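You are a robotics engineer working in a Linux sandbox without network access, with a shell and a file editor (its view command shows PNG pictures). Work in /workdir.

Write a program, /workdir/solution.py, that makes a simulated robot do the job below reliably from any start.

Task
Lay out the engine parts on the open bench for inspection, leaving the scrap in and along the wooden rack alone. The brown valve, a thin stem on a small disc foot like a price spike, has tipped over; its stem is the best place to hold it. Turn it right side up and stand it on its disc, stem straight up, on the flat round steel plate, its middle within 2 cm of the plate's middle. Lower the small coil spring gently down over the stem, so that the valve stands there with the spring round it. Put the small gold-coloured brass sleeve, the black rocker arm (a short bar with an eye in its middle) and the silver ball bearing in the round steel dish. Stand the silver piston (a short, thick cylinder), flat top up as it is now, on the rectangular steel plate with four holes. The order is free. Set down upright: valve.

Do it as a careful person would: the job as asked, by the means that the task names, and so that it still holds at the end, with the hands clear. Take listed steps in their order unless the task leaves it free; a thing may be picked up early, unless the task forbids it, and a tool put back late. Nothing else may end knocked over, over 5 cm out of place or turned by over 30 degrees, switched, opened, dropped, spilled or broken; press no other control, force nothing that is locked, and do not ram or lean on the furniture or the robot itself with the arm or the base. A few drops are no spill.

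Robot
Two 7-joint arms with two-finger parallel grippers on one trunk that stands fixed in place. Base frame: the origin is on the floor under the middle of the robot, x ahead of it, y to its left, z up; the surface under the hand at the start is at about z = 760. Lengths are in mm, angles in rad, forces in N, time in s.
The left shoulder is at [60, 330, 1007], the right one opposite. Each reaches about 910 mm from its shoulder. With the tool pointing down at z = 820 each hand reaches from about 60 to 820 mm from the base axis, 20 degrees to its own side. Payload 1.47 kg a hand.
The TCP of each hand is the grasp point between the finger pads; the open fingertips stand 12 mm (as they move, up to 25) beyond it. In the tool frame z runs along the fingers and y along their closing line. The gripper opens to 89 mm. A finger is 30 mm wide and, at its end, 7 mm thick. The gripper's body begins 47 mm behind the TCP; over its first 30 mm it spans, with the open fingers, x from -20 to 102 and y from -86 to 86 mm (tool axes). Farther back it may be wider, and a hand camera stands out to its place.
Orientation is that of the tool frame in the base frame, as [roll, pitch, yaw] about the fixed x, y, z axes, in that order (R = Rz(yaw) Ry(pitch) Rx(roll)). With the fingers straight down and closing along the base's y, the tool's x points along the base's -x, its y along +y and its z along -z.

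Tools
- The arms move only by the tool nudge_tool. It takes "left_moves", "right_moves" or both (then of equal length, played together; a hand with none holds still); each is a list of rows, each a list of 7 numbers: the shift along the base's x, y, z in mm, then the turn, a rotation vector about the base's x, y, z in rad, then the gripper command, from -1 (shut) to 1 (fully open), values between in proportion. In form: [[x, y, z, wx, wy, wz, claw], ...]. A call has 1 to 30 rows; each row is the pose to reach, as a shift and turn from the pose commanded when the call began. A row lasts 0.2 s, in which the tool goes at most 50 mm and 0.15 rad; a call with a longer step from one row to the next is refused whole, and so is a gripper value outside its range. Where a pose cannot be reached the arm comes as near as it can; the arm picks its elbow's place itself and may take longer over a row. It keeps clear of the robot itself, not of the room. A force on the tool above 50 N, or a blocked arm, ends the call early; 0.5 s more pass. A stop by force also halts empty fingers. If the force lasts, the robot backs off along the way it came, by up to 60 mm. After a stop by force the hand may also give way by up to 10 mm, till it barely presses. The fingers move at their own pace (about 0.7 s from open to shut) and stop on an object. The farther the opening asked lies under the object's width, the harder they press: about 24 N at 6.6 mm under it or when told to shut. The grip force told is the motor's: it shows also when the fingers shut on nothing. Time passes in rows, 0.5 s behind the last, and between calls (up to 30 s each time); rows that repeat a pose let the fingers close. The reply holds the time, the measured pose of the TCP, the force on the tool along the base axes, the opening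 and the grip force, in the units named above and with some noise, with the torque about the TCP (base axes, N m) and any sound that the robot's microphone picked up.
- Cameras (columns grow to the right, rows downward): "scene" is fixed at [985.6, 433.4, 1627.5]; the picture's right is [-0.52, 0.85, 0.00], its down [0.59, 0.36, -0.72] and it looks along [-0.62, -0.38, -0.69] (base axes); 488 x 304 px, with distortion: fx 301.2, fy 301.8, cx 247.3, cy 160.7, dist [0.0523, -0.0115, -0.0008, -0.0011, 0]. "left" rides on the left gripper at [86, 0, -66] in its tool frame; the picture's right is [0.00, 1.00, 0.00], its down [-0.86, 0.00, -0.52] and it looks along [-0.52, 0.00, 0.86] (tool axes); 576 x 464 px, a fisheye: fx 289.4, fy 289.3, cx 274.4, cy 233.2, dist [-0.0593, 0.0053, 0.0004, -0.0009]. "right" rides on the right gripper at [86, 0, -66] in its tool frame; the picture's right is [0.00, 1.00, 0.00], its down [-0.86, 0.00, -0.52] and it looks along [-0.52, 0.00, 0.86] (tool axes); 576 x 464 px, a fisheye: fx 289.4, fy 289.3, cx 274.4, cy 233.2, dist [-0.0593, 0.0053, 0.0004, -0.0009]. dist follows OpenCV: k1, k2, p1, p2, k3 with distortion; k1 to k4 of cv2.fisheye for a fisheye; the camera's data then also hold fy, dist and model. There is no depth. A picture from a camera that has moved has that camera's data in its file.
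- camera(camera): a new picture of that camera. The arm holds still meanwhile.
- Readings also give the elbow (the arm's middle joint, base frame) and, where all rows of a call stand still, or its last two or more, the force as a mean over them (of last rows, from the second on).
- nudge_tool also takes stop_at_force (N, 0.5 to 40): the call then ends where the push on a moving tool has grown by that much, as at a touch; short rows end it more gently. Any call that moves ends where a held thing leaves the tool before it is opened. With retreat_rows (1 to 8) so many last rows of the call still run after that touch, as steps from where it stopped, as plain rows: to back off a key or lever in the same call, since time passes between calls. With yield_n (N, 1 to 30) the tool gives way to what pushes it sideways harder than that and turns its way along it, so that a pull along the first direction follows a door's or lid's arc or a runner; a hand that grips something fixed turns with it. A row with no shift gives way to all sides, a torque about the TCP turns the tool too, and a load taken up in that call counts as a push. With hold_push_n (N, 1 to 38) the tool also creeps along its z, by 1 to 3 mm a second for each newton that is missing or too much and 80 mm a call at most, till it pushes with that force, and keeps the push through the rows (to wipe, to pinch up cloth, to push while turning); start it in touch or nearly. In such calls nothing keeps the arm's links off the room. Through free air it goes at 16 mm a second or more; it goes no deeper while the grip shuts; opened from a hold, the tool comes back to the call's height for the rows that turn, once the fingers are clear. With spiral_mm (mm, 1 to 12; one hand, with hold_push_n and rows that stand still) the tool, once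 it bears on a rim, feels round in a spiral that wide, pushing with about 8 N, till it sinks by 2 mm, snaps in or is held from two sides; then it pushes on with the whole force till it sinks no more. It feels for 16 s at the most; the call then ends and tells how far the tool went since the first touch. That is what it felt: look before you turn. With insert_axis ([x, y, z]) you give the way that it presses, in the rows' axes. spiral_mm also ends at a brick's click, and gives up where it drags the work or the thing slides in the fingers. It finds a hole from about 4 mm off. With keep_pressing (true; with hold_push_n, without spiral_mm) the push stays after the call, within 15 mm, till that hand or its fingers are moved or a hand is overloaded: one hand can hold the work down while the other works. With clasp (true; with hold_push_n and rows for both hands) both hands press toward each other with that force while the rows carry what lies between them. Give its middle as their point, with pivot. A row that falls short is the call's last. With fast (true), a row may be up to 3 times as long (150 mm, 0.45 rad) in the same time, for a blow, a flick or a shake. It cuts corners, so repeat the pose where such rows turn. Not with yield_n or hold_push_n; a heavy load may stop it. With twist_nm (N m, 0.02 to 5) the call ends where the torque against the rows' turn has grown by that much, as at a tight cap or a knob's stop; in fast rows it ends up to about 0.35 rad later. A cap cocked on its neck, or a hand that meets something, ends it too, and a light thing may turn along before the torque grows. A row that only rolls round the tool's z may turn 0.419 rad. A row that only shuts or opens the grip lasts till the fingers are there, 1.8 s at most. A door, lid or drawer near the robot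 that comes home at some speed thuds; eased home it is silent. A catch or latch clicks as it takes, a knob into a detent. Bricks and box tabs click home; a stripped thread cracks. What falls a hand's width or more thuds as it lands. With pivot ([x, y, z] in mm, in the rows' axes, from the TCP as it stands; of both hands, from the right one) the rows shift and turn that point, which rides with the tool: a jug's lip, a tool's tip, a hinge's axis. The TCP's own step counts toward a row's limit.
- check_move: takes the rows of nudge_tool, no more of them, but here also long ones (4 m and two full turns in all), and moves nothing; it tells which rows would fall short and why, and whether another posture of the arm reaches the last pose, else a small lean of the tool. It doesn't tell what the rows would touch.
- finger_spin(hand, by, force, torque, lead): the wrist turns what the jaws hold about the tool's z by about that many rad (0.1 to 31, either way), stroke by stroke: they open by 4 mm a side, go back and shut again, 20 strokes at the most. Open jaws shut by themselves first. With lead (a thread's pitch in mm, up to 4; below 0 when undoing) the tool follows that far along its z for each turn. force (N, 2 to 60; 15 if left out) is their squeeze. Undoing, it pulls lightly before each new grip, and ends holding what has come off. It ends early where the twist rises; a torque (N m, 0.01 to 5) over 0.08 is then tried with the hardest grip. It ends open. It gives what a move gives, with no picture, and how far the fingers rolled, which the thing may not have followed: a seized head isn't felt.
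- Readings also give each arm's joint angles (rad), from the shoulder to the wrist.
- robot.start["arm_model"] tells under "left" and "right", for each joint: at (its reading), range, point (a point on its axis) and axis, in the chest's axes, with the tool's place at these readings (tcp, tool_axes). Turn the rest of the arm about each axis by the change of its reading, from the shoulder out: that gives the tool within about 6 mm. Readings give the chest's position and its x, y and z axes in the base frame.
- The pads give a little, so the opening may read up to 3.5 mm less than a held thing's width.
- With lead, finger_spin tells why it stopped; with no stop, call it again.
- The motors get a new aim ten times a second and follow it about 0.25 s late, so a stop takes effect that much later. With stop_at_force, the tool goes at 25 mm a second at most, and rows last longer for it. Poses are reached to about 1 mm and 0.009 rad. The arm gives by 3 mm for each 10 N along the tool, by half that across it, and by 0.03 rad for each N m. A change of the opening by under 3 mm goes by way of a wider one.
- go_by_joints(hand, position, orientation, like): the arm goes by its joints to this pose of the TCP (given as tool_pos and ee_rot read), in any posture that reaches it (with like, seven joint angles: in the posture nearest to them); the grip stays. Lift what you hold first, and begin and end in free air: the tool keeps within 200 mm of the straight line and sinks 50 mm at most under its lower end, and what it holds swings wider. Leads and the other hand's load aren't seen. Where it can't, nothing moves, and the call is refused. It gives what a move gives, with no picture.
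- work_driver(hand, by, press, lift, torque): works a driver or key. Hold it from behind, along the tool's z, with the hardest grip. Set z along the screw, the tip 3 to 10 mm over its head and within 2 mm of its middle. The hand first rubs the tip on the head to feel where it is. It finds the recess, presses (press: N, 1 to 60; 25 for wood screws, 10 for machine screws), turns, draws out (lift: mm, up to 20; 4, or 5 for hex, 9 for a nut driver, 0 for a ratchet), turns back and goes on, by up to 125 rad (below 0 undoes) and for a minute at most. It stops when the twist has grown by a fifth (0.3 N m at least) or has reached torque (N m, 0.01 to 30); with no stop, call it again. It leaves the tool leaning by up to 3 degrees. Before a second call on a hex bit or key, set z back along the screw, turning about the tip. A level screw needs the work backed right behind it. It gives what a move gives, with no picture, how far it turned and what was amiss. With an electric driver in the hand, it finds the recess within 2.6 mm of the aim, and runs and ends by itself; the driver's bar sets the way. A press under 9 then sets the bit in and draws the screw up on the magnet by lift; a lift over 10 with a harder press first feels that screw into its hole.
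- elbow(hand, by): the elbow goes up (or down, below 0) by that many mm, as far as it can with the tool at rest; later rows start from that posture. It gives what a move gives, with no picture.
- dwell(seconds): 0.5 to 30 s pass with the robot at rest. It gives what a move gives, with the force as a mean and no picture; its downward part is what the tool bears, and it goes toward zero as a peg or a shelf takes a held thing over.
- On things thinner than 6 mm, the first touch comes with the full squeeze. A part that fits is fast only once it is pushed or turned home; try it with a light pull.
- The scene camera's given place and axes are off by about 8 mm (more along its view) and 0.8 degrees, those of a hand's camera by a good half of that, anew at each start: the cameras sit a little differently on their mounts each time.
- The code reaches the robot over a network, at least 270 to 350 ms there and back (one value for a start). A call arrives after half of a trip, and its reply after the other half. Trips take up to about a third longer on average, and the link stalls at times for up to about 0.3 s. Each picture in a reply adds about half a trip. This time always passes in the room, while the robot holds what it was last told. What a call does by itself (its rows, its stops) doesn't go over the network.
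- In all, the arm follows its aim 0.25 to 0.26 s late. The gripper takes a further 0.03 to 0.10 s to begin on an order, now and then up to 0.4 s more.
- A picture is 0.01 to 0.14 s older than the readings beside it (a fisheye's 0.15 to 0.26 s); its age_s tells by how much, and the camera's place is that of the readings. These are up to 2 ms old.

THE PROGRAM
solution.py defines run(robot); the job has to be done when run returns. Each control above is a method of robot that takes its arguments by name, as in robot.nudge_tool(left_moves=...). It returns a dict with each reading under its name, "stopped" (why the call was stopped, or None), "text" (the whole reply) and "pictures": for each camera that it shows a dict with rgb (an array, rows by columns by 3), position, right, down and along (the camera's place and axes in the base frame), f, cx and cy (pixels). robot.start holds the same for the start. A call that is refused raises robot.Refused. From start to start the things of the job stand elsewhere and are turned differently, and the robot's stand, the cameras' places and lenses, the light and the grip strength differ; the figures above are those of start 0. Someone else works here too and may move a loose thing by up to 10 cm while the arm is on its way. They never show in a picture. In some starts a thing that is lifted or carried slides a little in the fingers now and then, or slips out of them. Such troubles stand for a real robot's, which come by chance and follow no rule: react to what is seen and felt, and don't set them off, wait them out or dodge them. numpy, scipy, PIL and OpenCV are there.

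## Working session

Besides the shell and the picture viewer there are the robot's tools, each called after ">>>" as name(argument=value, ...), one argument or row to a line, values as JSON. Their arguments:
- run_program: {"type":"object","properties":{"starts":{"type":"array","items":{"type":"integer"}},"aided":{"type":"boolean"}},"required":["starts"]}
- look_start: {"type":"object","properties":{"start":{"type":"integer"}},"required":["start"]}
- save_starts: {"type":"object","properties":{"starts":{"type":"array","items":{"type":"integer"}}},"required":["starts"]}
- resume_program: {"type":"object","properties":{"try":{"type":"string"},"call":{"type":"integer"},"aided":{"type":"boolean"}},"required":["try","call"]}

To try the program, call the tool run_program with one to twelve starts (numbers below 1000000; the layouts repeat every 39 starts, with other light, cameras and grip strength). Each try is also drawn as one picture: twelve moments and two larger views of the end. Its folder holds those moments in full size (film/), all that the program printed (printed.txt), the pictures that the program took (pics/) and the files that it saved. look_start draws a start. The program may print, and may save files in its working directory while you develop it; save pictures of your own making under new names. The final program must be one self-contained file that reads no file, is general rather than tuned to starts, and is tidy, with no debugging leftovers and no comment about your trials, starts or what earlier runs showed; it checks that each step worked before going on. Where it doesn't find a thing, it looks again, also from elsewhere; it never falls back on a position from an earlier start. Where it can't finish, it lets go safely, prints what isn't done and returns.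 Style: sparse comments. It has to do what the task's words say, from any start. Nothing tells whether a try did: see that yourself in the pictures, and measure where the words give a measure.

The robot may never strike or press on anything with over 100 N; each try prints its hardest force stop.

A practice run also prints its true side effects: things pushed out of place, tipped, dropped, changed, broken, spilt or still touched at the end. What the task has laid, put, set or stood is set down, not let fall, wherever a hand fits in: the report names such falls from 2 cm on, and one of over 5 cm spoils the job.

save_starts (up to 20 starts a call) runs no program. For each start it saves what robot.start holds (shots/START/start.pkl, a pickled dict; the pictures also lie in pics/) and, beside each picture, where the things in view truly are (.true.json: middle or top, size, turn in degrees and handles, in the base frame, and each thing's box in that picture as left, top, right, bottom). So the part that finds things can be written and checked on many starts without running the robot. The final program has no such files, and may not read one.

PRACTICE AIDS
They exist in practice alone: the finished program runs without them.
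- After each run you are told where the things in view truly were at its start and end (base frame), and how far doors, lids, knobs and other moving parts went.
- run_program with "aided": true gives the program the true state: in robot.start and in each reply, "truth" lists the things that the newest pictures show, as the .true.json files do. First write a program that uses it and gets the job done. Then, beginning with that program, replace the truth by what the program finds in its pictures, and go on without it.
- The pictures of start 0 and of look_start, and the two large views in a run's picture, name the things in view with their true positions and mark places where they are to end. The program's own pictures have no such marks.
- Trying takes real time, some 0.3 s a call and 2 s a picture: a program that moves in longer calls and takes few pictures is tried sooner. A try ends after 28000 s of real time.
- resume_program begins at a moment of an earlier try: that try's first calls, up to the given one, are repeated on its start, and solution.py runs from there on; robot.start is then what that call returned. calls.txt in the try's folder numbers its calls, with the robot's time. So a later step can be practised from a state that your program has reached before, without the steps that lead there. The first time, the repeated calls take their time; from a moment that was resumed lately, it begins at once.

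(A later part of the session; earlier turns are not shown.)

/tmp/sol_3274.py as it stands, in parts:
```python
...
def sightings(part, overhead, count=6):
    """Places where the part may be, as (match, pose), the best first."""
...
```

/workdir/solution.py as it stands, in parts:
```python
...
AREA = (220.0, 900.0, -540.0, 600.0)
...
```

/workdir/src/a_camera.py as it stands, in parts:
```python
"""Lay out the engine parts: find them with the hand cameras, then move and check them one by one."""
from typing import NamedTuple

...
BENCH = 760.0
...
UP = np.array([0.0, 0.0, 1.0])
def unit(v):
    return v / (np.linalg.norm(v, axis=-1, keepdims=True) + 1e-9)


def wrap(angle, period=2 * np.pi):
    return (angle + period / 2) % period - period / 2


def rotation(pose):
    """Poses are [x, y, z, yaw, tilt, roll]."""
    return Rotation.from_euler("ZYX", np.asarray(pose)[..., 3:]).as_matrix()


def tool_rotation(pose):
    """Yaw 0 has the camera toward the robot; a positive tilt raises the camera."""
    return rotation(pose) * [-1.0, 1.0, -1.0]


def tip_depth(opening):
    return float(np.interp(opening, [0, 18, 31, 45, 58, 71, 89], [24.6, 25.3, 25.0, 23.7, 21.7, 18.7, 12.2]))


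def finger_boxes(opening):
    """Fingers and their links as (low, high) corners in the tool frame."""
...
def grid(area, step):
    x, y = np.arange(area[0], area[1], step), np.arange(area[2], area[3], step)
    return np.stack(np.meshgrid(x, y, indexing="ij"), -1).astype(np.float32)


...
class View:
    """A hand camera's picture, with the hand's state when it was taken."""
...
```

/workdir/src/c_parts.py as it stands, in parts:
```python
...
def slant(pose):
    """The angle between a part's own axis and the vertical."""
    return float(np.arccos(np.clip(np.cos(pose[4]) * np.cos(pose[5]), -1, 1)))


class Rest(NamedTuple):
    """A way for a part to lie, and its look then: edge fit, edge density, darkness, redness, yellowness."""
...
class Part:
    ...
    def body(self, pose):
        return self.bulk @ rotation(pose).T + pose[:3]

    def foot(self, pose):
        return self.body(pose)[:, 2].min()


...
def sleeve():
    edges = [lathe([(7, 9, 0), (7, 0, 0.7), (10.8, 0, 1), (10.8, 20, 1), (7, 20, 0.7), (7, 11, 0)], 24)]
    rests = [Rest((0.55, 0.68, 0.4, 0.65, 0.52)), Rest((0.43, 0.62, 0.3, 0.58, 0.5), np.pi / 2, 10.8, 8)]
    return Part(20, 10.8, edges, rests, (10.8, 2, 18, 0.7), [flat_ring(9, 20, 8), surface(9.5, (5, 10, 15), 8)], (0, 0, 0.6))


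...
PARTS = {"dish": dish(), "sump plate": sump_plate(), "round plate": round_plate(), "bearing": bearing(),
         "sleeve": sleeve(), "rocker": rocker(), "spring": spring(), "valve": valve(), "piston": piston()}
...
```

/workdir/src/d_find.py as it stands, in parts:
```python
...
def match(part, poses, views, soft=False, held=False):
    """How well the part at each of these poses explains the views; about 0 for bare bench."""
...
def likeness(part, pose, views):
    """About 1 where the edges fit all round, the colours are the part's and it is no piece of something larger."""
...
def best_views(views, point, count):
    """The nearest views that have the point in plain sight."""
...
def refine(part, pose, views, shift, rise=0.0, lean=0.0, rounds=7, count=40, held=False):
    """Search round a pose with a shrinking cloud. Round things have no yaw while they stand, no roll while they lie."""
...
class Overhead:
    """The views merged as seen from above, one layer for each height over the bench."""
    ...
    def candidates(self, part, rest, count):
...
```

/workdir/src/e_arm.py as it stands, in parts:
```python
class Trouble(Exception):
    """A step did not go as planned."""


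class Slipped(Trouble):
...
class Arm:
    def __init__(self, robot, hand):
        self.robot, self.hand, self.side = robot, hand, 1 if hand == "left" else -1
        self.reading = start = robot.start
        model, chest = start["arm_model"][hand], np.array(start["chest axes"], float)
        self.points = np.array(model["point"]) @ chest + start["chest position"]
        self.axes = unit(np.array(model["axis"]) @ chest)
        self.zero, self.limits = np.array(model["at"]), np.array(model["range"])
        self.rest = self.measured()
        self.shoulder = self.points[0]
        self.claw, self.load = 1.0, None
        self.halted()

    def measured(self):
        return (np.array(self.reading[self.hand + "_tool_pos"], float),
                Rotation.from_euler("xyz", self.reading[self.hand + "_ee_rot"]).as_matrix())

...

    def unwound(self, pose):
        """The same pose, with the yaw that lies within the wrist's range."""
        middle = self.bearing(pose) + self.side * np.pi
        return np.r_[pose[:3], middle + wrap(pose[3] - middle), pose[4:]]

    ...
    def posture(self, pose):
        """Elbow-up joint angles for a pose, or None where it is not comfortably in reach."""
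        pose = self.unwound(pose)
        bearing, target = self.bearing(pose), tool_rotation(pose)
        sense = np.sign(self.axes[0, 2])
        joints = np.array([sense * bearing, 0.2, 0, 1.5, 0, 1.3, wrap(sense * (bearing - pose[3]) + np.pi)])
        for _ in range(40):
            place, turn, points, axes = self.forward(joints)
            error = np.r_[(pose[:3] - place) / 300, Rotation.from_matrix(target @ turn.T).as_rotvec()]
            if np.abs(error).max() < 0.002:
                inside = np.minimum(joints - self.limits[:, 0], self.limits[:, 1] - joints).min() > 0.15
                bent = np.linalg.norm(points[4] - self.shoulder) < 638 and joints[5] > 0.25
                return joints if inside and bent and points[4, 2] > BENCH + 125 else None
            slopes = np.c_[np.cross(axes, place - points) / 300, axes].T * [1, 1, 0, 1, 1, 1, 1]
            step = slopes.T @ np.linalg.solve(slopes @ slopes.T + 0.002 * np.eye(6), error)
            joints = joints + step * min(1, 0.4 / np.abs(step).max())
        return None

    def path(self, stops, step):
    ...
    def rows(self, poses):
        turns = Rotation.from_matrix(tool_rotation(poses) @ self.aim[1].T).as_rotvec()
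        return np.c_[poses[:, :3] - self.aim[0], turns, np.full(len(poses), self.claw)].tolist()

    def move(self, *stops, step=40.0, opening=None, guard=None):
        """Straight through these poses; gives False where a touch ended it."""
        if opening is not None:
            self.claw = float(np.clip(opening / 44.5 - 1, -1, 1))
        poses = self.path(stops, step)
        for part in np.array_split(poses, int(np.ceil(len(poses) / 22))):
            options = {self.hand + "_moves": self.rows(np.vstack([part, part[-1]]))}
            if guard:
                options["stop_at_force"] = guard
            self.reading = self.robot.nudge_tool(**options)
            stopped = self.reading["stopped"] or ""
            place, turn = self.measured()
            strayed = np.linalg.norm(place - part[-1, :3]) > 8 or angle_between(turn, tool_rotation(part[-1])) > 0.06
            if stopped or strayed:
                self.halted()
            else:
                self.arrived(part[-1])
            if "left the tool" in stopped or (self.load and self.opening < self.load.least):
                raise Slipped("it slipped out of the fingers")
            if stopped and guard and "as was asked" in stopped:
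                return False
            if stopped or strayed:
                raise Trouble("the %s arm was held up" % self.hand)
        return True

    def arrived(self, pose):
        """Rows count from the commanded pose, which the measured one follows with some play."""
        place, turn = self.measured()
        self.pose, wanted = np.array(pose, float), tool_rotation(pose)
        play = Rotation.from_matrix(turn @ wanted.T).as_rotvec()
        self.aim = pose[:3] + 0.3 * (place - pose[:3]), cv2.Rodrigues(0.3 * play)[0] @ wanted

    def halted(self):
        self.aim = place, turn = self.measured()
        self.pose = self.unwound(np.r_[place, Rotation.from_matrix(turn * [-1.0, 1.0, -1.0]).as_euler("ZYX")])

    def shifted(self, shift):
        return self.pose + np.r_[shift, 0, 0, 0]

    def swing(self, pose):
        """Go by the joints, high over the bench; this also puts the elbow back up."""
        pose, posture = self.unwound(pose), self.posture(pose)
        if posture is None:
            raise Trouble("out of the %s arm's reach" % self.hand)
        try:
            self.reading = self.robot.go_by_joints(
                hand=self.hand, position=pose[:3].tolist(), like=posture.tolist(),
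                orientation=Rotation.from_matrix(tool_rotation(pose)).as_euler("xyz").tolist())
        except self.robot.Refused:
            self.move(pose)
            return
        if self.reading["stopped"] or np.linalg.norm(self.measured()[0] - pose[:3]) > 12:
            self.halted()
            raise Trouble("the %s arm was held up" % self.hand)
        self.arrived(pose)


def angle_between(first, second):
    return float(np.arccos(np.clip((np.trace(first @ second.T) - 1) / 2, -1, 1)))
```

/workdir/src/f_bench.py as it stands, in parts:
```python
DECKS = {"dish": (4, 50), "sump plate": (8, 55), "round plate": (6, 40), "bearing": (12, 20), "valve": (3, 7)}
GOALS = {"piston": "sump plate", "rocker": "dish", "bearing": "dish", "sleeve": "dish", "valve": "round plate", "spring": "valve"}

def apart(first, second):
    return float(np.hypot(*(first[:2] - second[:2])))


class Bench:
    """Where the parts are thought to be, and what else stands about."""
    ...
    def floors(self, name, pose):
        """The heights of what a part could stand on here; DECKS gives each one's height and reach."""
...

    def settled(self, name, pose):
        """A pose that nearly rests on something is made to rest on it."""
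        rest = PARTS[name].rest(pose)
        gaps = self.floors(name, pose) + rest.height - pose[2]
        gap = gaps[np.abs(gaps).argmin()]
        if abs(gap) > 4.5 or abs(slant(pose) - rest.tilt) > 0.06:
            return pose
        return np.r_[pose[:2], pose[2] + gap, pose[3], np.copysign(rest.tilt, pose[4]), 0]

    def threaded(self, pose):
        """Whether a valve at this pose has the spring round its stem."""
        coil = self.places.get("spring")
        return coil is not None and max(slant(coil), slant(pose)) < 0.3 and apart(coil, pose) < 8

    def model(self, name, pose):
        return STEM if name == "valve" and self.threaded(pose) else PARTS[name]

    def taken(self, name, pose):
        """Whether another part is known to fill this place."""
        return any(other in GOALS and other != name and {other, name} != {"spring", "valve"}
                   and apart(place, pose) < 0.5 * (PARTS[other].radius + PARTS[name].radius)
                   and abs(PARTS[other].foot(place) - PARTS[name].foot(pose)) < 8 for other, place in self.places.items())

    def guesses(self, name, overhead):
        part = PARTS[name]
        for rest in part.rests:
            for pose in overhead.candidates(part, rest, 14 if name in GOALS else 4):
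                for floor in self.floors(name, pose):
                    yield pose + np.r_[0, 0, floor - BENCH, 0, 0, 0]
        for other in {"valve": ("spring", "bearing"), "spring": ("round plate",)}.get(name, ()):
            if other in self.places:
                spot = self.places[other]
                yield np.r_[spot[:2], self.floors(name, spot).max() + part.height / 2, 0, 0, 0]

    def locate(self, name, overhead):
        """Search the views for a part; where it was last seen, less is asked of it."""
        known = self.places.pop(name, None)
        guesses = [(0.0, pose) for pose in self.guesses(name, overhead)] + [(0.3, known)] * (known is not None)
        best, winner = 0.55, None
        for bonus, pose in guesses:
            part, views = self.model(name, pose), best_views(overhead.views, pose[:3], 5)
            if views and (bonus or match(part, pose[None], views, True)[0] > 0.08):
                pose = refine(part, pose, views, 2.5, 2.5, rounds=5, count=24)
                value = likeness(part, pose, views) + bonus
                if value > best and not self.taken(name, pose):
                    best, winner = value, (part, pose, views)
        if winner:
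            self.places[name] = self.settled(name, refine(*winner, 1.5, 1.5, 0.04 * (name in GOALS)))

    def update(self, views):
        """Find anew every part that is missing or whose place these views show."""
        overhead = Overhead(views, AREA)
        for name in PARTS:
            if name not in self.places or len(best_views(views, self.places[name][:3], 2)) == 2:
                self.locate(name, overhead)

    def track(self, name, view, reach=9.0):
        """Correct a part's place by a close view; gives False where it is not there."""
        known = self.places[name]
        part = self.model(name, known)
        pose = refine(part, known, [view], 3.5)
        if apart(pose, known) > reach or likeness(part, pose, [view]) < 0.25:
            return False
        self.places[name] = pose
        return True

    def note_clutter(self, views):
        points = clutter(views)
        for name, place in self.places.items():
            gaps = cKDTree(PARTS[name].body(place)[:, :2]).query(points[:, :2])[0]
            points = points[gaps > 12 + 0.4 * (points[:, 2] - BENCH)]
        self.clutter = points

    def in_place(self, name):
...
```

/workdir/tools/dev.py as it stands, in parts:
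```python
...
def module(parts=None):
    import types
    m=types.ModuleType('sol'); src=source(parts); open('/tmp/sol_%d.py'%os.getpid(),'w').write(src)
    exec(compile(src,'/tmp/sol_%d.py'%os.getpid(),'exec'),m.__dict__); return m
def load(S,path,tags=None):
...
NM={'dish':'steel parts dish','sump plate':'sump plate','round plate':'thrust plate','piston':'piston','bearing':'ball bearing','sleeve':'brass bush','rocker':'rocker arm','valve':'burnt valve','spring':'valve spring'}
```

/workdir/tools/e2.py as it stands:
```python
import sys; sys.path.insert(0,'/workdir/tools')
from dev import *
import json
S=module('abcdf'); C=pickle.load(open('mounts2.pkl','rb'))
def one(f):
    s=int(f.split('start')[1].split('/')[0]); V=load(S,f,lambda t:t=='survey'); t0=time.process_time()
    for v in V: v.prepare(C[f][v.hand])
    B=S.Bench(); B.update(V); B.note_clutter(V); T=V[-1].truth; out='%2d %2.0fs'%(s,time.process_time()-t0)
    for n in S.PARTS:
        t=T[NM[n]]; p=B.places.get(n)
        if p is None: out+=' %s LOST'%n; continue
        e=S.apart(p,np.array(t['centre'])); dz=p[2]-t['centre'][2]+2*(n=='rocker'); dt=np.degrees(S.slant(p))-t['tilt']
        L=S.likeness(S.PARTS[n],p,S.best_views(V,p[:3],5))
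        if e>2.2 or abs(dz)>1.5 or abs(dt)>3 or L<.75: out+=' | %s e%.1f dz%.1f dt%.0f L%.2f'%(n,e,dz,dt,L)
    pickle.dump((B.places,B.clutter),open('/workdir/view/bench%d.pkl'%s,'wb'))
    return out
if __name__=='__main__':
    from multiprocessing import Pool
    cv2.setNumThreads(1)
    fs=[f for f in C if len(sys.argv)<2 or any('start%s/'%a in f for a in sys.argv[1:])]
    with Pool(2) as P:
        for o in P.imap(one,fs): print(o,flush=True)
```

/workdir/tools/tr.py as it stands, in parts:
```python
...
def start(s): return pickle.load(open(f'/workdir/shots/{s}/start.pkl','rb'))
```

View /workdir/view/s.png

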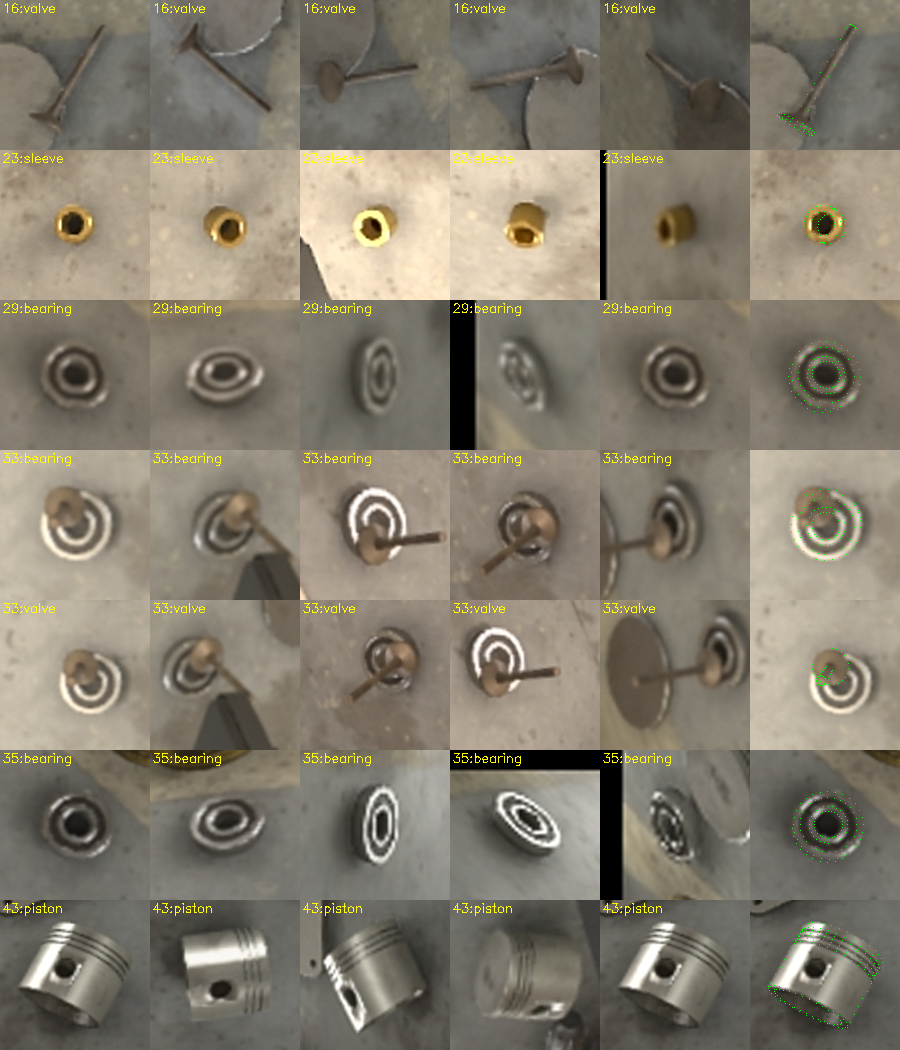

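```bash
cd /workdir; python3 - <<'E'
p='src/f_bench.py'; s=open(p).read()
a=s.index("    def guesses("); b=s.index("    def track(")
s=s[:a]+'''    def guesses(self, name, overhead):
        part = PARTS[name]
        for rest in part.rests:
            for pose in overhead.candidates(part, rest, 14 if name in GOALS else 4):
                yield pose
                if rest.period > np.pi and name == "piston":
                    yield pose + [0, 0, 0, np.pi, 0, 0]
            if name in GOALS:
                for pose in overhead.candidates(part, rest._replace(height=rest.height + 9), 20):
                    for floor in self.floors(name, pose)[1:]:
                        yield np.r_[pose[:2], floor + rest.height, pose[3:]]
        if name == "valve" and "spring" in self.places:
            yield np.r_[self.places["spring"][:2], self.places["spring"][2] + 14, 0, 0, 0]

    def locate(self, name, overhead):
        """The likeliest pose of a part and how like the part it is; where it was last seen, less is asked of it."""
        known = self.places.pop(name, None)
        guesses = [(0.0, pose) for pose in self.guesses(name, overhead)] + [(0.3, known)] * (known is not None)
        best, winner = 0.0, None
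        for bonus, pose in guesses:
            part, views = self.model(name, pose), best_views(overhead.views, pose[:3], 5)
            if views and (bonus or match(part, pose[None], views, True)[0] > 0.05):
                pose = refine(part, pose, views, 2.5, 2.5, 0.03 * (name in GOALS), rounds=5, count=26)
                value = likeness(part, pose, views) + bonus
                if value > best and not self.taken(name, pose):
                    best, winner = value, (part, pose, views)
        return best, winner and self.settled(name, refine(*winner, 1.5, 1.5, 0.04 * (name in GOALS)))

    def update(self, views, names):
        """Find these parts anew, unless their known place is out of sight; gives the doubtful sightings."""
        overhead, doubts = Overhead(views, AREA), {}
        for name in names:
            if name not in self.places or len(best_views(views, self.places[name][:3], 2)) == 2:
                value, pose = self.locate(name, overhead)
                if value > (0.25 if name in ("bearing", "sleeve") else 0.52):
                    self.places[name] = pose
                if value < 0.68:
                    doubts[name] = pose
        return doubts

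'''+s[b:]
open(p,'w').write(s)
p='src/c_parts.py'; s=open(p).read()
s=s.replace("Rest((0.55, 0.68, 0.4, 0.65, 0.52)), Rest((0.43,","Rest((0.55, 0.68, 0.42, 0.62, 0.52)), Rest((0.52,")
open(p,'w').write(s)
p='tools/e2.py'; s=open(p).read()
s=s.replace("B.update(V);","B.update(V,S.PARTS);")
open(p,'w').write(s)
E
export OMP_NUM_THREADS=1 OPENBLAS_NUM_THREADS=1; time python3 tools/e2.py 16 23 33 35 43 54 41 58 2>&1 | tail -40
```

```text
16 40s | rocker e1.1 dz0.0 dt0 L0.68 | valve e1.1 dz-3.7 dt-5 L0.51
23 40s
33 33s | bearing e0.7 dz0.0 dt0 L0.29 | valve e1.7 dz0.0 dt0 L0.70
35 30s | round plate e0.9 dz0.0 dt0 L0.65 | bearing e1.7 dz0.0 dt0 L0.48
54 38s | spring e0.7 dz0.0 dt0 L0.63 | piston e0.7 dz0.5 dt0 L0.65
41 40s | sleeve e0.6 dz-0.2 dt0 L0.65
43 37s | piston e3.6 dz-1.0 dt0 L0.54
58 38s
real	2m36.300s
user	4m59.822s
sys	0m1.891s
```

```bash
cd /workdir; python3 - <<'E'
p='src/f_bench.py'; s=open(p).read()
a=s.index("    def settled("); b=s.index("    def threaded(")
s=s[:a]+'''    def settled(self, name, pose, views):
        """A pose that nearly rests flat on something is made to, unless the views speak against it."""
        part = self.model(name, pose)
        rest = part.rest(pose)
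        heights = self.floors(name, pose) + rest.height
        flat = np.r_[pose[:2], heights[np.abs(heights - pose[2]).argmin()], pose[3], np.copysign(rest.tilt, pose[4]), 0]
        flat = refine(part, flat, views, 1.0, rounds=4, count=20)
        free, resting = match(part, np.array([pose, flat]), views)
        return flat if resting > free - 0.07 and abs(flat[2] - pose[2]) < 5 else pose

'''+s[b:]
s=s.replace('''        guesses = [(0.0, pose) for pose in self.guesses(name, overhead)] + [(0.3, known)] * (known is not None)
        best, winner = 0.0, None
        for bonus, pose in guesses:
''','''        best, winner = 0.0, None
        for pose in self.guesses(name, known, overhead):
            bonus = 0.3 * (pose is known)
''')
s=s.replace('''                    best, winner = value, (part, pose, views)
        return best, winner and self.settled(name, refine(*winner, 1.5, 1.5, 0.04 * (name in GOALS)))
''','''                    best, winner = value, (part, pose, views)
            if bonus and best > 1.05:
                break
        return best, winner and self.settled(name, refine(*winner, 1.5, 1.5, 0.04 * (name in GOALS)), winner[2])
''')
s=s.replace('''    def guesses(self, name, overhead):
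        part = PARTS[name]
''','''    def guesses(self, name, known, overhead):
        part = PARTS[name]
        if known is not None:
            yield known
''')
a=s.index("    def track("); b=s.index("    def note_clutter(")
s=s[:a]+'''    def sighted(self, name, view):
        """A part's place as a close view shows it; raises Trouble where it is not about where it was."""
        known = self.places[name]
        part = self.model(name, known)
        pose = refine(part, known, [view], 3.5)
        if apart(pose, known) > 10 or likeness(part, pose, [view]) < 0.2:
            raise Trouble("the %s is not where it was" % name)
        return pose

    def points(self, but):
        return np.vstack([np.zeros((0, 3))] + [PARTS[name].body(pose) for name, pose in self.places.items() if name not in but])

'''+s[b:]
open(p,'w').write(s)

p='src/e_arm.py'; s=open(p).read()
s=s.replace('''        self.claw, self.load = 1.0, None
''','''        self.claw, self.grip, self.parked = 1.0, None, False
''')
s=s.replace('''        """Elbow-up joint angles for a pose, or None where it is not comfortably in reach."""
        pose = self.unwound(pose)
        bearing, target = self.bearing(pose), tool_rotation(pose)
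''','''        """Elbow-up joint angles for a pose, or None where it is not comfortably in reach."""
        pose = self.unwound(pose)
        bearing, target = self.bearing(pose), tool_rotation(pose)
        wrist = pose[:3] - 247 * target[:, 2]
        if np.linalg.norm(wrist - self.shoulder) > 715 or min(self.side * pose[1], self.side * wrist[1]) < -200:
            return None
''')
a=s.index("    def move("); b=s.index("    def arrived(")
s=s[:a]+'''    def move(self, *stops, step=40.0, guard=None):
        """Straight through these poses; gives False where a touch ended it."""
        poses, self.parked = self.path(stops, step), False
        for leg in np.array_split(poses, int(np.ceil(len(poses) / 29))):
            options = {self.hand + "_moves": self.rows(np.vstack([leg, leg[-1]]))}
            if guard:
                options["stop_at_force"] = guard
            self.reading = self.robot.nudge_tool(**options)
            stopped = self.reading["stopped"] or ""
            place, turn = self.measured()
            strayed = np.linalg.norm(place - leg[-1, :3]) > 8 or angle_between(turn, tool_rotation(leg[-1])) > 0.06
            if stopped or strayed or "out of reach" in self.reading["text"]:
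                self.halted()
            else:
                self.arrived(leg[-1])
            if self.grip and ("left the tool" in stopped or self.opening < self.grip.least):
                raise Slipped("the %s slipped out of the fingers" % self.grip.name)
            if guard and "as was asked" in stopped:
                return False
            if stopped or strayed:
                raise Trouble("the %s arm was held up" % self.hand)
        return True

    def lower(self, pose, beyond):
        """Down to a pose and a little beyond, till it touches; gives how far above the pose it stopped."""
        if self.move(raised(pose, self.pose[2] - pose[2]), raised(pose, 7), step=5, guard=4):
            self.move(raised(pose, -beyond), step=1.5, guard=3)
        return self.measured()[0][2] - pose[2]

    def fingers(self, opening):
        self.claw = float(np.clip(opening / 44.5 - 1, -1, 1))
        self.reading = self.robot.nudge_tool(**{self.hand + "_moves": [[0] * 6 + [self.claw]] * 2})

'''+s[b:]
s=s.replace('''        self.aim = place, turn = self.measured()
        self.pose = self.unwound(np.r_[place, Rotation.from_matrix(turn * [-1.0, 1.0, -1.0]).as_euler("ZYX")])

    def shifted(self, shift):
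        return self.pose + np.r_[shift, 0, 0, 0]
''','''        self.aim, self.pose = self.measured(), self.actual()

    def actual(self):
        place, turn = self.measured()
        return self.unwound(np.r_[place, Rotation.from_matrix(turn * [-1.0, 1.0, -1.0]).as_euler("ZYX")])

    def rise(self):
        if self.pose[2] < HIGH - 10:
            with suppress(Trouble):
                self.move(raised(self.pose, min(60, HIGH - self.pose[2])), step=15)
                self.move(raised(self.pose, HIGH - self.pose[2]))
''')
s=s.replace('''        pose, posture = self.unwound(pose), self.posture(pose)
        if posture is None:
            raise Trouble("out of the %s arm's reach" % self.hand)
''','''        self.rise()
        pose, posture, self.parked = self.unwound(pose), self.posture(pose), False
        if posture is None or self.pose[2] < HIGH - 50:
            raise Trouble("the %s arm has no way there" % self.hand)
''')
s=s.replace('''        self.arrived(pose)


def angle_between''','''        self.arrived(pose)

    def park(self):
        if not self.parked:
            self.swing(np.array([260, 470 * self.side, 1080, 2.6 * self.side, 0, 0]))
            self.parked = True

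    def look(self):
        picture = self.robot.camera(camera=self.hand)["pictures"][self.hand]
        return View(self.hand, picture, *self.measured(), self.opening, self.grip and self.grip.box())


def raised(pose, height):
    return pose + np.r_[0, 0, height, 0, 0, 0]


def angle_between''')
s=s.replace("class Trouble(Exception):","HIGH = BENCH + 195\n\n\nclass Trouble(Exception):")
open(p,'w').write(s)
p='src/a_camera.py'; s=open(p).read()
s=s.replace("from typing import NamedTuple","from contextlib import suppress\nfrom typing import NamedTuple")
open(p,'w').write(s)
E
cat > src/g_plan.py <<'E'
# A part's width between the pads, and how far above its middle they close on it.
HOLDS = {"piston": (52, 0), "rocker": (22, 0), "bearing": (42, 0), "sleeve": (22, 3), "valve": (5, 9), "spring": (23, 4)}
# Offsets from the dish's middle and yaws that leave room for the fingers, filled in this order.
SLOTS = {"rocker": (24, 0, np.pi / 2), "bearing": (-15.6, -12.9, 0.7), "sleeve": (-6.1, 25.1, 1.3)}
BODY = np.array([((-20, -86, -77), (102, 86, -47)), ((-48, -48, -200), (105, 48, -77)), ((-70, -70, -330), (70, 70, -200))])
YAWS = np.arange(24) * np.pi / 12
PLAY, BLOCKED = 14, 1000


def room(points, hand, boxes):
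    """The least distance from these points to boxes of the tool frame."""
    local = (points - hand[:3]) @ tool_rotation(hand)
    local = local[((local > boxes.min((0, 1)) - 25) & (local < boxes.max((0, 1)) + 25)).all(1)]
    out = np.abs(local[:, None] - boxes.mean(1)) - (boxes[:, 1] - boxes[:, 0]) / 2
    return (np.linalg.norm(np.maximum(out, 0), axis=-1) + np.minimum(out.max(-1), 0)).min(initial=25.0)


def set_back(hand, height):
    """A pose from which the camera sees past the fingers what lies under the given one."""
    return hand + np.r_[30 * np.cos(hand[3]), 30 * np.sin(hand[3]), height, 0, 0, 0]


def heading(pose):
    """The yaw at which the camera is toward a lying part's top, or the fingers across the rocker's eye."""
    axis = rotation(pose)[:, 2]
    return np.arctan2(-axis[1], -axis[0]) if 0.7 < slant(pose) < 2.4 else pose[3]


def grasp_pose(name, pose, yaw, tilt):
    width, station = HOLDS[name]
    point = pose[:3] + rotation(pose)[:, 2] * station
    depth = point[2] - max(PARTS[name].foot(pose), BENCH) - 15 * abs(np.sin(tilt)) - 2
    hand = np.r_[point, yaw, tilt, 0]
    hand[:3] -= tool_rotation(hand)[:, 2] * (tip_depth(width) - min(9, depth / np.cos(tilt)))
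    return hand


class Grip:
    """A part as it sits between the fingers."""

    def __init__(self, name, pose, hand):
        self.name, self.part, self.width = name, PARTS[name], HOLDS[name][0]
        self.least = max(self.width - 9, 1.2)
        axis = rotation(pose)[:, 2]
        self.lean = np.arctan2(axis[0] * np.cos(hand[3]) + axis[1] * np.sin(hand[3]), axis[2]) - hand[4]
        self.offset = (pose[:3] - hand[:3]) @ rotation(hand)
        self.points = self.part.body(self.carried(np.zeros(6))) * [-1, 1, -1]
        self.tree = cKDTree(self.points)

    def carried(self, hand):
        return np.r_[hand[:3] + rotation(hand) @ self.offset, hand[3], wrap(hand[4] + self.lean), 0]

    def box(self):
        return np.array([self.points.min(0), self.points.max(0)])

    def release(self, spot, yaw, tilt):
        """The hand's pose with the part resting on this spot."""
        pose = self.carried(np.array([0, 0, 0, yaw, tilt, 0]))
        return np.r_[spot - np.r_[pose[:2], self.part.foot(pose)], yaw, tilt, 0]


class Move(NamedTuple):
    cost: float
    name: str
    arm: Arm
    grasp: np.ndarray
    release: np.ndarray
    spot: np.ndarray
    goal: str


class Planner:
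    def __init__(self, bench, arms):
        self.bench, self.arms, self.random, self.whim = bench, arms, np.random.default_rng(0), 0.0

    def plan(self, name, failures, aside=False):
        """The next move for a part: to its goal, or else to a free spot from which it can go on.

        After failures the costs are shaken up, so that another way gets its turn."""
        self.whim, tipped = 2.0 * failures, slant(self.bench.places[name])
        stages = [(0, GOALS[name]), (0, None)][aside:]
        if name not in SLOTS and tipped > 0.7:
            turn = tipped if tipped < 2.4 else np.pi / 2
            stages = [(turn, GOALS[name]), (turn, None), (0, None)][name != "valve":]
        moves = []
        for turn, goal in stages:
            for tilt in np.minimum(np.array([1.3, 1.42]) - turn, -0.12) if turn else (0, 0.2, -0.2, 0.35, -0.35):
                moves += filter(None, (self.option(name, arm, tilt, turn, goal) for arm in self.arms))
                if not turn and any(move.cost < 40 for move in moves):
                    break
            if any(move.cost < BLOCKED or not turn for move in moves):
                break
        return min(moves, key=lambda move: move.cost, default=None)

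    def cheapest(self, choices, crowding, possible):
        best = None
        for cost, hand, *more in sorted(choices, key=lambda choice: choice[0]):
            if best and cost > best[0]:
                break
            cost += crowding(hand) + self.whim * self.random.exponential()
            if (not best or cost < best[0]) and possible(hand):
                best = (cost, hand, *more)
        return best

    def crowding(self, points, hand, boxes, grip=None):
        gap, loose = room(points, hand, boxes), room(self.bench.clutter, hand, boxes)
        if grip and len(points):
            gap = min(gap, grip.tree.query((points - hand[:3]) @ tool_rotation(hand), distance_upper_bound=12)[0].min() - 1.5)
        return 3 * max(9 - gap, 0) + BLOCKED * (gap < 0.5) + min(20 - min(loose, 20), 35) * (0.7 + 5 * (hand[4] > 1))

    def option(self, name, arm, tilt, turn, goal):
        bench, pose, width = self.bench, self.bench.places[name], HOLDS[name][0]
        lying, nested = 0.7 < slant(pose) < 2.4, ["valve"] * (name == "spring" and self.on_valve(pose))
        yaws = YAWS
        if lying or name == "rocker":
            yaws = heading(pose) + np.array([0, np.pi][:1 if turn and name != "spring" else 2])
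        points = bench.points([name] + nested)
        points = points[points[:, 2] > PARTS[name].foot(pose) + 1.5]
        between = [((-15, -width / 2, -47), (15, width / 2, tip_depth(width) - 3))]
        boxes = np.vstack([finger_boxes(width + PLAY), between, BODY])
        grasps = [arm.unwound(grasp_pose(name, pose, yaw, tilt)) for yaw in yaws]
        found = self.cheapest(
            [(2 * abs(hand[3] - arm.bearing(hand) - 2.8 * arm.side), hand) for hand in grasps],
            lambda hand: self.crowding(points, hand, boxes),
            lambda hand: all(arm.posture(stop) is not None for stop in (hand, set_back(hand, HIGH - hand[2]))))
        if not found:
            return None
        cost, grasp = found
        grip = Grip(name, pose, grasp)
        if turn and lying and grip.lean > 0:
            grip.lean -= np.pi
        choices = [(extra + 2 * abs(hand[3] - grasp[3]), hand, spot) for extra, spot, yaw in self.spots(name, arm, turn, goal)
                   for hand in [arm.unwound(grip.release(spot, yaw, tilt + turn))]]
        if not choices:
            return None
        others = bench.points([name] + ["valve"] * (goal == "valve"))
        others = others[others[:, 2] > choices[0][2][2] + 1.5]
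        holding = np.vstack([finger_boxes(width + (2 if goal == "dish" else PLAY)), BODY])
        found = self.cheapest(
            choices, lambda hand: self.crowding(others, hand, holding, grip),
            lambda hand: arm.posture(hand) is not None and self.route(arm, grip, grasp, set_back(hand, 0), (0,)) is not None)
        return found and Move(cost + found[0] + 40 * abs(tilt + 0.27 * (turn > 0)), name, arm, grasp, *found[1:], goal)

    def on_valve(self, pose):
        return "valve" in self.bench.places and apart(pose, self.bench.places["valve"]) < 8

    def spots(self, name, arm, turn, goal):
        """Where the part may be set down, as (cost, spot, yaw of the hand)."""
        places = self.bench.places
        if goal:
            middle = np.r_[places[goal][:2], PARTS[goal].foot(places[goal]) + DECKS[goal][0]]
            if not arm.covers(middle, 130):
                return []
            if goal != "dish":
                return [(0, middle, yaw) for yaw in YAWS]
            found, inside = [], [other for other in SLOTS if other != name and self.bench.in_place(other)]
            for angle in np.arange(72) * np.pi / 36:
                slots = {other: middle + rotation([0, 0, 0, angle, 0, 0]) @ np.r_[slot[:2], 0] for other, slot in SLOTS.items()}
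                cost = sum(0.5 * apart(slots[other], places[other]) for other in inside)
                found += [(cost, slots[name], angle + SLOTS[name][2] + flip) for flip in (0, np.pi)]
            return found
        target, pose = places.get(GOALS[name], places[name]), places[name]
        cells = grid((340, 700, -390, 400), 26).reshape(-1, 2)
        filled = np.vstack([self.bench.points([name]), self.bench.clutter])
        free = cKDTree(filled[filled[:, 2] < BENCH + 30, :2]).query(cells)[0] - PARTS[name].radius
        helpers = [other for other in self.arms if other.covers(target, 130)]
        costs = [(0.05 * apart(cell, target) + 0.02 * apart(cell, pose) + 0.6 * max(45 - gap, 0), np.r_[cell, BENCH])
                 for cell, gap in zip(cells, free) if gap > 12 and arm.covers(cell) and apart(cell, pose) > 30 * (not turn)
                 and (turn or any(other.covers(cell) for other in helpers))]
        shift = not turn and name not in SLOTS and slant(pose) > 0.7
        return [(cost, spot, yaw) for cost, spot in sorted(costs, key=lambda entry: entry[0])[:25] for yaw in YAWS
                if not shift or abs(np.sin(yaw - arm.bearing(spot))) > 0.9]

    def route(self, arm, grip, start, end, bends=(0, 70, -70, 140, -140)):
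        """Poses from above one pose to above another, clear of all that stands between; None if out of reach."""
        clutter = self.bench.clutter
        points = np.vstack([self.bench.points([grip.name]), clutter[clutter[:, 2] < BENCH + 40]])
        boxes = np.vstack([finger_boxes(grip.width), BODY, [grip.box()]])
        corners = np.array([(x, y, z) for box in boxes for x in box[:, 0] for y in box[:, 1] for z in box[:, 2]])
        lift = BENCH + np.clip(tip_depth(grip.width) - grip.box()[0, 2] + 3, 24, 38)
        share = np.linspace(0, 1, int(max(apart(start, end) / 20, np.linalg.norm((end - start)[3:]) / 0.11)) + 2)
        radius = np.interp(share, [0, 1], [apart(pose, arm.shoulder) for pose in (start, end)])
        bearing = np.interp(share, [0, 1], [arm.bearing(pose) for pose in (start, end)])
        arc = arm.shoulder[:2] + radius[:, None] * np.c_[np.cos(bearing), np.sin(bearing)]
        across = np.sin(np.pi * share)[:, None] * unit(np.cross(UP, (end - start)[:3])[:2])
        routes = []
        for bend in bends:
            poses = np.linspace(start, end, len(share))
            poses[:, :2] = arc + bend * across
            if bend and (abs(bend) > 0.6 * apart(start, end) or poses[:, 0].min() < min(start[0], end[0], 330) - 5):
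                continue
            for pose in poses:
                pose[2] = lift - (corners @ tool_rotation(pose)[2]).min()
                while room(points, pose, boxes) < 17:
                    pose[2] += 5
            poses[:, 2] = maximum_filter1d(poses[:, 2], 3)
            poses[0, 2], poses[-1, 2] = max(poses[0, 2], start[2]), max(poses[-1, 2], end[2])
            routes.append((poses[:, 2].mean() + 0.5 * poses[:, 2].max() + 0.1 * abs(bend), poses))
        for _, poses in sorted(routes, key=lambda entry: entry[0]):
            if all(arm.posture(pose) is not None for pose in poses[::-3]):
                return poses
        return None
E
python3 - <<'E'
p='/workdir/src/e_arm.py'; s=open(p).read()
s=s.replace('''    def unwound(self, pose):''','''    def covers(self, point, stretch=0):
        return 300 - stretch < apart(point, self.shoulder) < 670 + stretch and self.side * point[1] > -160 - stretch

    def unwound(self, pose):''')
open(p,'w').write(s)
p='/workdir/src/f_bench.py'; s=open(p).read()
d='''def apart(first, second):
    return float(np.hypot(*(first[:2] - second[:2])))


'''
s=s.replace(d,''); open(p,'w').write(s)
p='/workdir/src/a_camera.py'; s=open(p).read()
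s=s.replace("def wrap(",d+"def wrap("); open(p,'w').write(s)
E
cat > tools/p1.py <<'E'
import sys; sys.path.insert(0,'/workdir/tools')
from dev import *
import json
S=module('abcdefg')
def truth(s):
    T={}
    for f in glob.glob('shots/%d/pics/*.true.json'%s):
        for t in json.load(open(f))['things']: T[t['name']]=t
    return T
def one(s):
    class R: start=pickle.load(open('shots/%d/start.pkl'%s,'rb'))
    arms=[S.Arm(R,h) for h in('left','right')]; B=S.Bench(); T=truth(s); miss=''
    fs=[f for f in glob.glob('view/bench*.pkl') if int(f[10:-4])%39==s]
    if fs: B.places,B.clutter=pickle.load(open(fs[0],'rb'))
    for n in S.PARTS:
        if n in B.places: continue
        if NM[n] not in T: miss+=' MISSING '+n; continue
        t=T[NM[n]]; c=np.array(t['centre'],float); c[2]=t['foot_top_z'][0]+S.PARTS[n].height/2
        B.places[n]=np.r_[c,np.radians(t['yaw']),0,0]
    if miss: return '%d'%s+miss
    P=S.Planner(B,arms); out='%2d%s'%(s,'c' if fs else ' '); t0=time.process_time()
    for k in range(14):
        todo=[n for n in S.GOALS if not B.in_place(n) and (n!='spring' or B.in_place('valve'))]
        if not todo: break
        for n in todo:
            m=P.plan(n,0)
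            if m and m.cost<1000: break
            out+=' [%s %s]'%(n[:3],m and int(m.cost))
        else: out+=' STUCK'; break
        g=S.Grip(n,B.places[n],m.grasp); r=P.route(m.arm,g,m.grasp,S.set_back(m.release,0)); B.places[n]=g.carried(m.release)
        out+=' %s%s%s%d'%(n[:3],m.arm.hand[0].upper(),'>' if m.goal else '~',m.cost)+('t%.2f'%m.grasp[4] if m.grasp[4] else '')+'/%d'%np.median([g.part.foot(g.carried(p))-760 for p in r])
    return out+' %.0fs'%(time.process_time()-t0)
if __name__=='__main__':
    from multiprocessing import Pool
    with Pool(2) as P:
        for o in P.imap(one,[int(a) for a in sys.argv[1:]] or range(39)): print(o,flush=True)
E
export OMP_NUM_THREADS=1 OPENBLAS_NUM_THREADS=1; time python3 tools/p1.py 2>&1 | tail -45
```

```text
 0c pisL>0/34 rocL>22/44 beaR~19/24 beaL>16/44 sleL>25/44 valR>4/38 sprR>0/33 6s
 1c pisL>0/34 rocL>17/44 beaR>15/44 sleR>34/34 valR>0/38 sprR>0/26 5s
 2c pisR~19t-0.27/45 pisR~16t-0.27/47 pisL>0/34 rocL>23/39 beaR>17/24 sleL>49/29 valL>110t-0.41/29 sprR~14t-0.27/28 sprR>0/68 27s
 3  pisL>8t0.20/48 rocL>15/44 beaR>16/24 sleL>22/24 valL>0/38 sprR>0/26 5s
 4c pisL~21/38 pisL~31t-0.27/46 pisL>1/34 rocL>17/44 beaR~17/24 beaL>16/29 sleL>30/24 valR>197t-0.41/29 sprR~14t-0.27/28 sprL>0/28 21s
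 5  pisL>0/34 rocL>16/44 beaR~17/24 beaL>28/44 sleL>36t0.20/28 valR>0/38 sprR>0/26 6s
 6c pisL>2/34 rocL>17/44 beaR~19/24 beaL>23/44 sleR~18/24 [sle 1046] valR>0/38 [sle 1046] sprR>2/36 [sle 1046] STUCK 24s
 7c pisL>0/34 rocL>15/44 beaR~17/24 beaL>15/44 sleR~13/24 sleL>22/44 valR>0/38 sprR>2/26 18s
 8c pisR~22t-0.27/47 pisL>0/34 rocL>16/39 beaR~18/24 beaL>17/44 sleL>27/44 valR>196t-0.29/27 sprL~14t-0.27/28 sprL>1/26 31s
 9  pisL>0/34 rocL>15/24 beaL>14/39 sleL>23/44 valR>0/38 sprL>0/26 5s
10  pisL>0/34 rocL>14/44 beaR>17/24 sleR>25/24 valR>0/38 sprR>0/26 4s
11c pisL>0/34 rocL>14/31 beaR~18/24 beaL>21/44 sleR~18/24 sleL>24/44 valL>0/38 sprR>10/26 9s
12  pisL>0/34 rocL>15/34 beaR>15/24 sleL>24/24 valR>0/38 sprR>0/26 4s
13c pisL>0/34 rocL>16/44 beaR~16/24 beaL>16/44 sleL>23/24 valR>0/38 sprL>7/26 5s
14c pisL>0/34 rocL>17/24 beaL>26t0.20/32 sleL>44t-0.20/28 valR>0/38 sprR>0/26 13s
15c pisL>2/34 rocL>17/24 beaR>15/39 sleR>28/44 valR>0/38 sprR>8/26 6s
16c pisL>0/34 rocL>26/24 beaR~18/24 beaL>19/44 sleL>31/31 valR>17t-0.41/29 sprR>0/26 9s
17c pisL>0/34 rocL>18/44 [bea 1066] sleL>29/24 [bea 1079] valL>0/38 [bea 1079] sprL>0/26 [bea 1079] STUCK 28s
18c pisL>0/34 rocL>45t0.35/59 beaL>30/44 sleL>23/39 valR>0/38 sprL>0/26 7s
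19c pisL~29t-0.27/49 pisL>8t0.20/48 rocL>15/44 beaL>14/44 sleR>27/24 valR>229t-0.29/27 sprL~12t-0.27/30 sprL~8t-0.27/41 sprR~14t-0.15/28 sprL~10t-0.27/43 sprL~136t-0.27/32 sprR~6t-0.27/41 sprL~9t-0.27/30 sprL~8t-0.27/41 166s
20c pisL>0/34 rocL>52t-0.35/61 beaL>35t0.20/32 sleL>39/39 valR>0/38 sprR>0/26 7s
21c pisR>0/39 rocL>15/44 beaR~14/24 beaL>15/44 sleL>22/44 valL>0/38 sprL>0/26 11s
22c pisL>1/34 rocL>14/24 beaR>18/34 sleR>38/24 valL>0/38 sprL>0/26 5s
23c pisL>19t0.35/54 rocL>16/44 beaL>17/44 sleR~19/44 sleL>28/24 valL>0/38 sprR>0/26 7s
24c pisL>0/34 rocL>18/44 beaR>14/24 sleR>37t0.35/30 valR>0/38 sprR>0/26 9s
25  pisL>0/34 rocL>17/34 beaL>20t0.20/32 sleR~13/24 sleL>26/44 valR>0/38 sprL>0/26 10s
26  pisL>0/37 rocL>14/44 beaR>17/24 sleL>22/44 valR>0/38 sprR>0/26 4s
27c pisL>8t0.20/48 rocL>16/44 [bea 1061] sleR>24/24 [bea 1084] valL>0/38 [bea 1084] sprR>0/26 [bea 1084] STUCK 45s
28  pisL>0/34 rocL>14/44 beaR~13/24 beaL>16/44 sleL>26/24 valR>0/38 sprR>0/26 9s
29c pisL>0/34 rocL>18/44 beaR>62t0.35/42 [sle 1055] valR>0/38 [sle 1053] sprR>0/26 [sle 1053] STUCK 45s
30  pisL>0/34 rocL>25t0.20/40 beaR~18/24 beaL>15/44 sleR~14/24 sleL>24/44 valR>0/38 sprR>0/26 14s
31  pisL>0/34 rocL>17/44 beaR~15/24 beaL>16/24 sleL>23/24 valR>0/38 sprR>0/26 9s
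32  pisL>0/34 rocL>15/44 beaR~21/24 beaL>14/44 sleL>29/29 valR>0/38 sprR>0/26 4s
33c pisL>15t0.35/54 rocL>21/24 [bea 1070] sleL>25/24 [bea 1070] valR>0/38 beaL>15/44 sprL>1/36 14s
34  pisL>0/34 rocL>21t-0.20/33 beaL>15/44 sleR>25/24 valR>0/38 sprR>0/26 4s
35c pisR>14t0.35/54 rocR>35/44 beaR>22/34 sleR>24/24 valR>0/38 sprR>0/26 8s
36  pisL>0/34 rocL>17/24 beaL>37t0.35/37 sleR~18/24 [sle 1047] valR>0/38 [sle 1047] sprR>0/26 [sle 1047] STUCK 18s
37  pisL>0/34 rocL>17/34 beaR~16/24 beaL>17/24 sleL>24/44 valR>0/38 sprR>0/26 9s
38  pisL>0/34 rocL>15/24 beaR>24/24 sleL>23/44 valL>0/38 sprR>0/26 4s
real	5m31.599s
user	10m29.605s
sys	0m5.452s
```

```bash
cd /workdir; cat > tools/t16.py <<'E'
import sys; sys.path.insert(0,'/workdir/tools')
from dev import *
import json
for s in range(39):
    T={}
    for f in glob.glob('shots/%d/pics/*.true.json'%s):
        for t in json.load(open(f))['things']: T[t['name']]=t
    c=np.array(T[NM['dish']]['centre'][:2]); print(s,c.astype(int),int(np.linalg.norm(c-[60,330])),int(np.linalg.norm(c-[60,-330])),end=' | ' if s%4<3 else '\n')
E
python3 tools/t16.py; sed -i 's/^    for k in range(14):/    for k in range(14):\n        if os.environ.get("V"): print({n:B.places[n][[0,1,3]].round(1).tolist() for n in ("dish","rocker","bearing","sleeve")})/' tools/p1.py; V=1 python3 tools/p1.py 36 | cut -c1-200 | tail -3;  V=1 python3 tools/p1.py 17 | cut -c1-200 | tail -3
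```

```text
0 [388 292] 330 703 | 1 [519  81] 522 616 | 2 [329 163] 316 561 | 3 [566 192] 524 726
4 [405 244] 355 669 | 5 [311 307] 252 684 | 6 [431 366] 372 788 | 7 [467 254] 414 711
8 [547 250] 493 757 | 9 [428 248] 377 685 | 10 [418 120] 415 575 | 11 [348 305] 289 697
12 [363 178] 338 591 | 13 [463 313] 403 758 | 14 [305 381] 250 752 | 15 [353  18] 428 454
16 [571 335] 511 838 | 17 [513 225] 465 716 | 18 [452 257] 398 705 | 19 [568  91] 561 659
20 [398 274] 342 692 | 21 [476 229] 428 696 | 22 [505 129] 488 639 | 23 [601 327] 541 851
24 [476 178] 442 656 | 25 [470 237] 420 699 | 26 [521 173] 487 682 | 27 [498 217] 452 700
28 [514 234] 464 724 | 29 [565 221] 516 747 | 30 [546 249] 492 755 | 31 [498 261] 443 735
32 [345 349] 285 736 | 33 [555 305] 495 805 | 34 [481 126] 467 620 | 35 [470 187] 434 659
36 [379 340] 319 742 | 37 [441 248] 389 692 | 38 [568 152] 538 700 | {'dish': [379.0, 340.0, 1.5], 'rocker': [402.6, 335.8, 1.4], 'bearing': [360.7, 348.7, 5.8], 'sleeve': [392.0, 156.0, -2.6]}
{'dish': [379.0, 340.0, 1.5], 'rocker': [402.6, 335.8, 1.4], 'bearing': [360.7, 348.7, 5.8], 'sleeve': [392.0, 156.0, -2.6]}
{'dish': [379.0, 340.0, 1.5], 'rocker': [402.6, 335.8, 1.4], 'bearing': [360.7, 348.7, 5.8], 'sleeve': [392.0, 156.0, -2.6]}
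{'dish': [513.0, 226.1, 0.0], 'rocker': [531.4, 210.7, 0.9], 'bearing': [401.4, -274.7, 0.0], 'sleeve': [520.2, 250.9, 3.9]}
{'dish': [513.0, 226.1, 0.0], 'rocker': [531.4, 210.7, 0.9], 'bearing': [401.4, -274.7, 0.0], 'sleeve': [520.2, 250.9, 3.9]}
{'dish': [513.0, 226.1, 0.0], 'rocker': [531.4, 210.7, 0.9], 'bearing': [401.4, -274.7, 0.0], 'sleeve': [520.2, 250.9, 3.9]}
```

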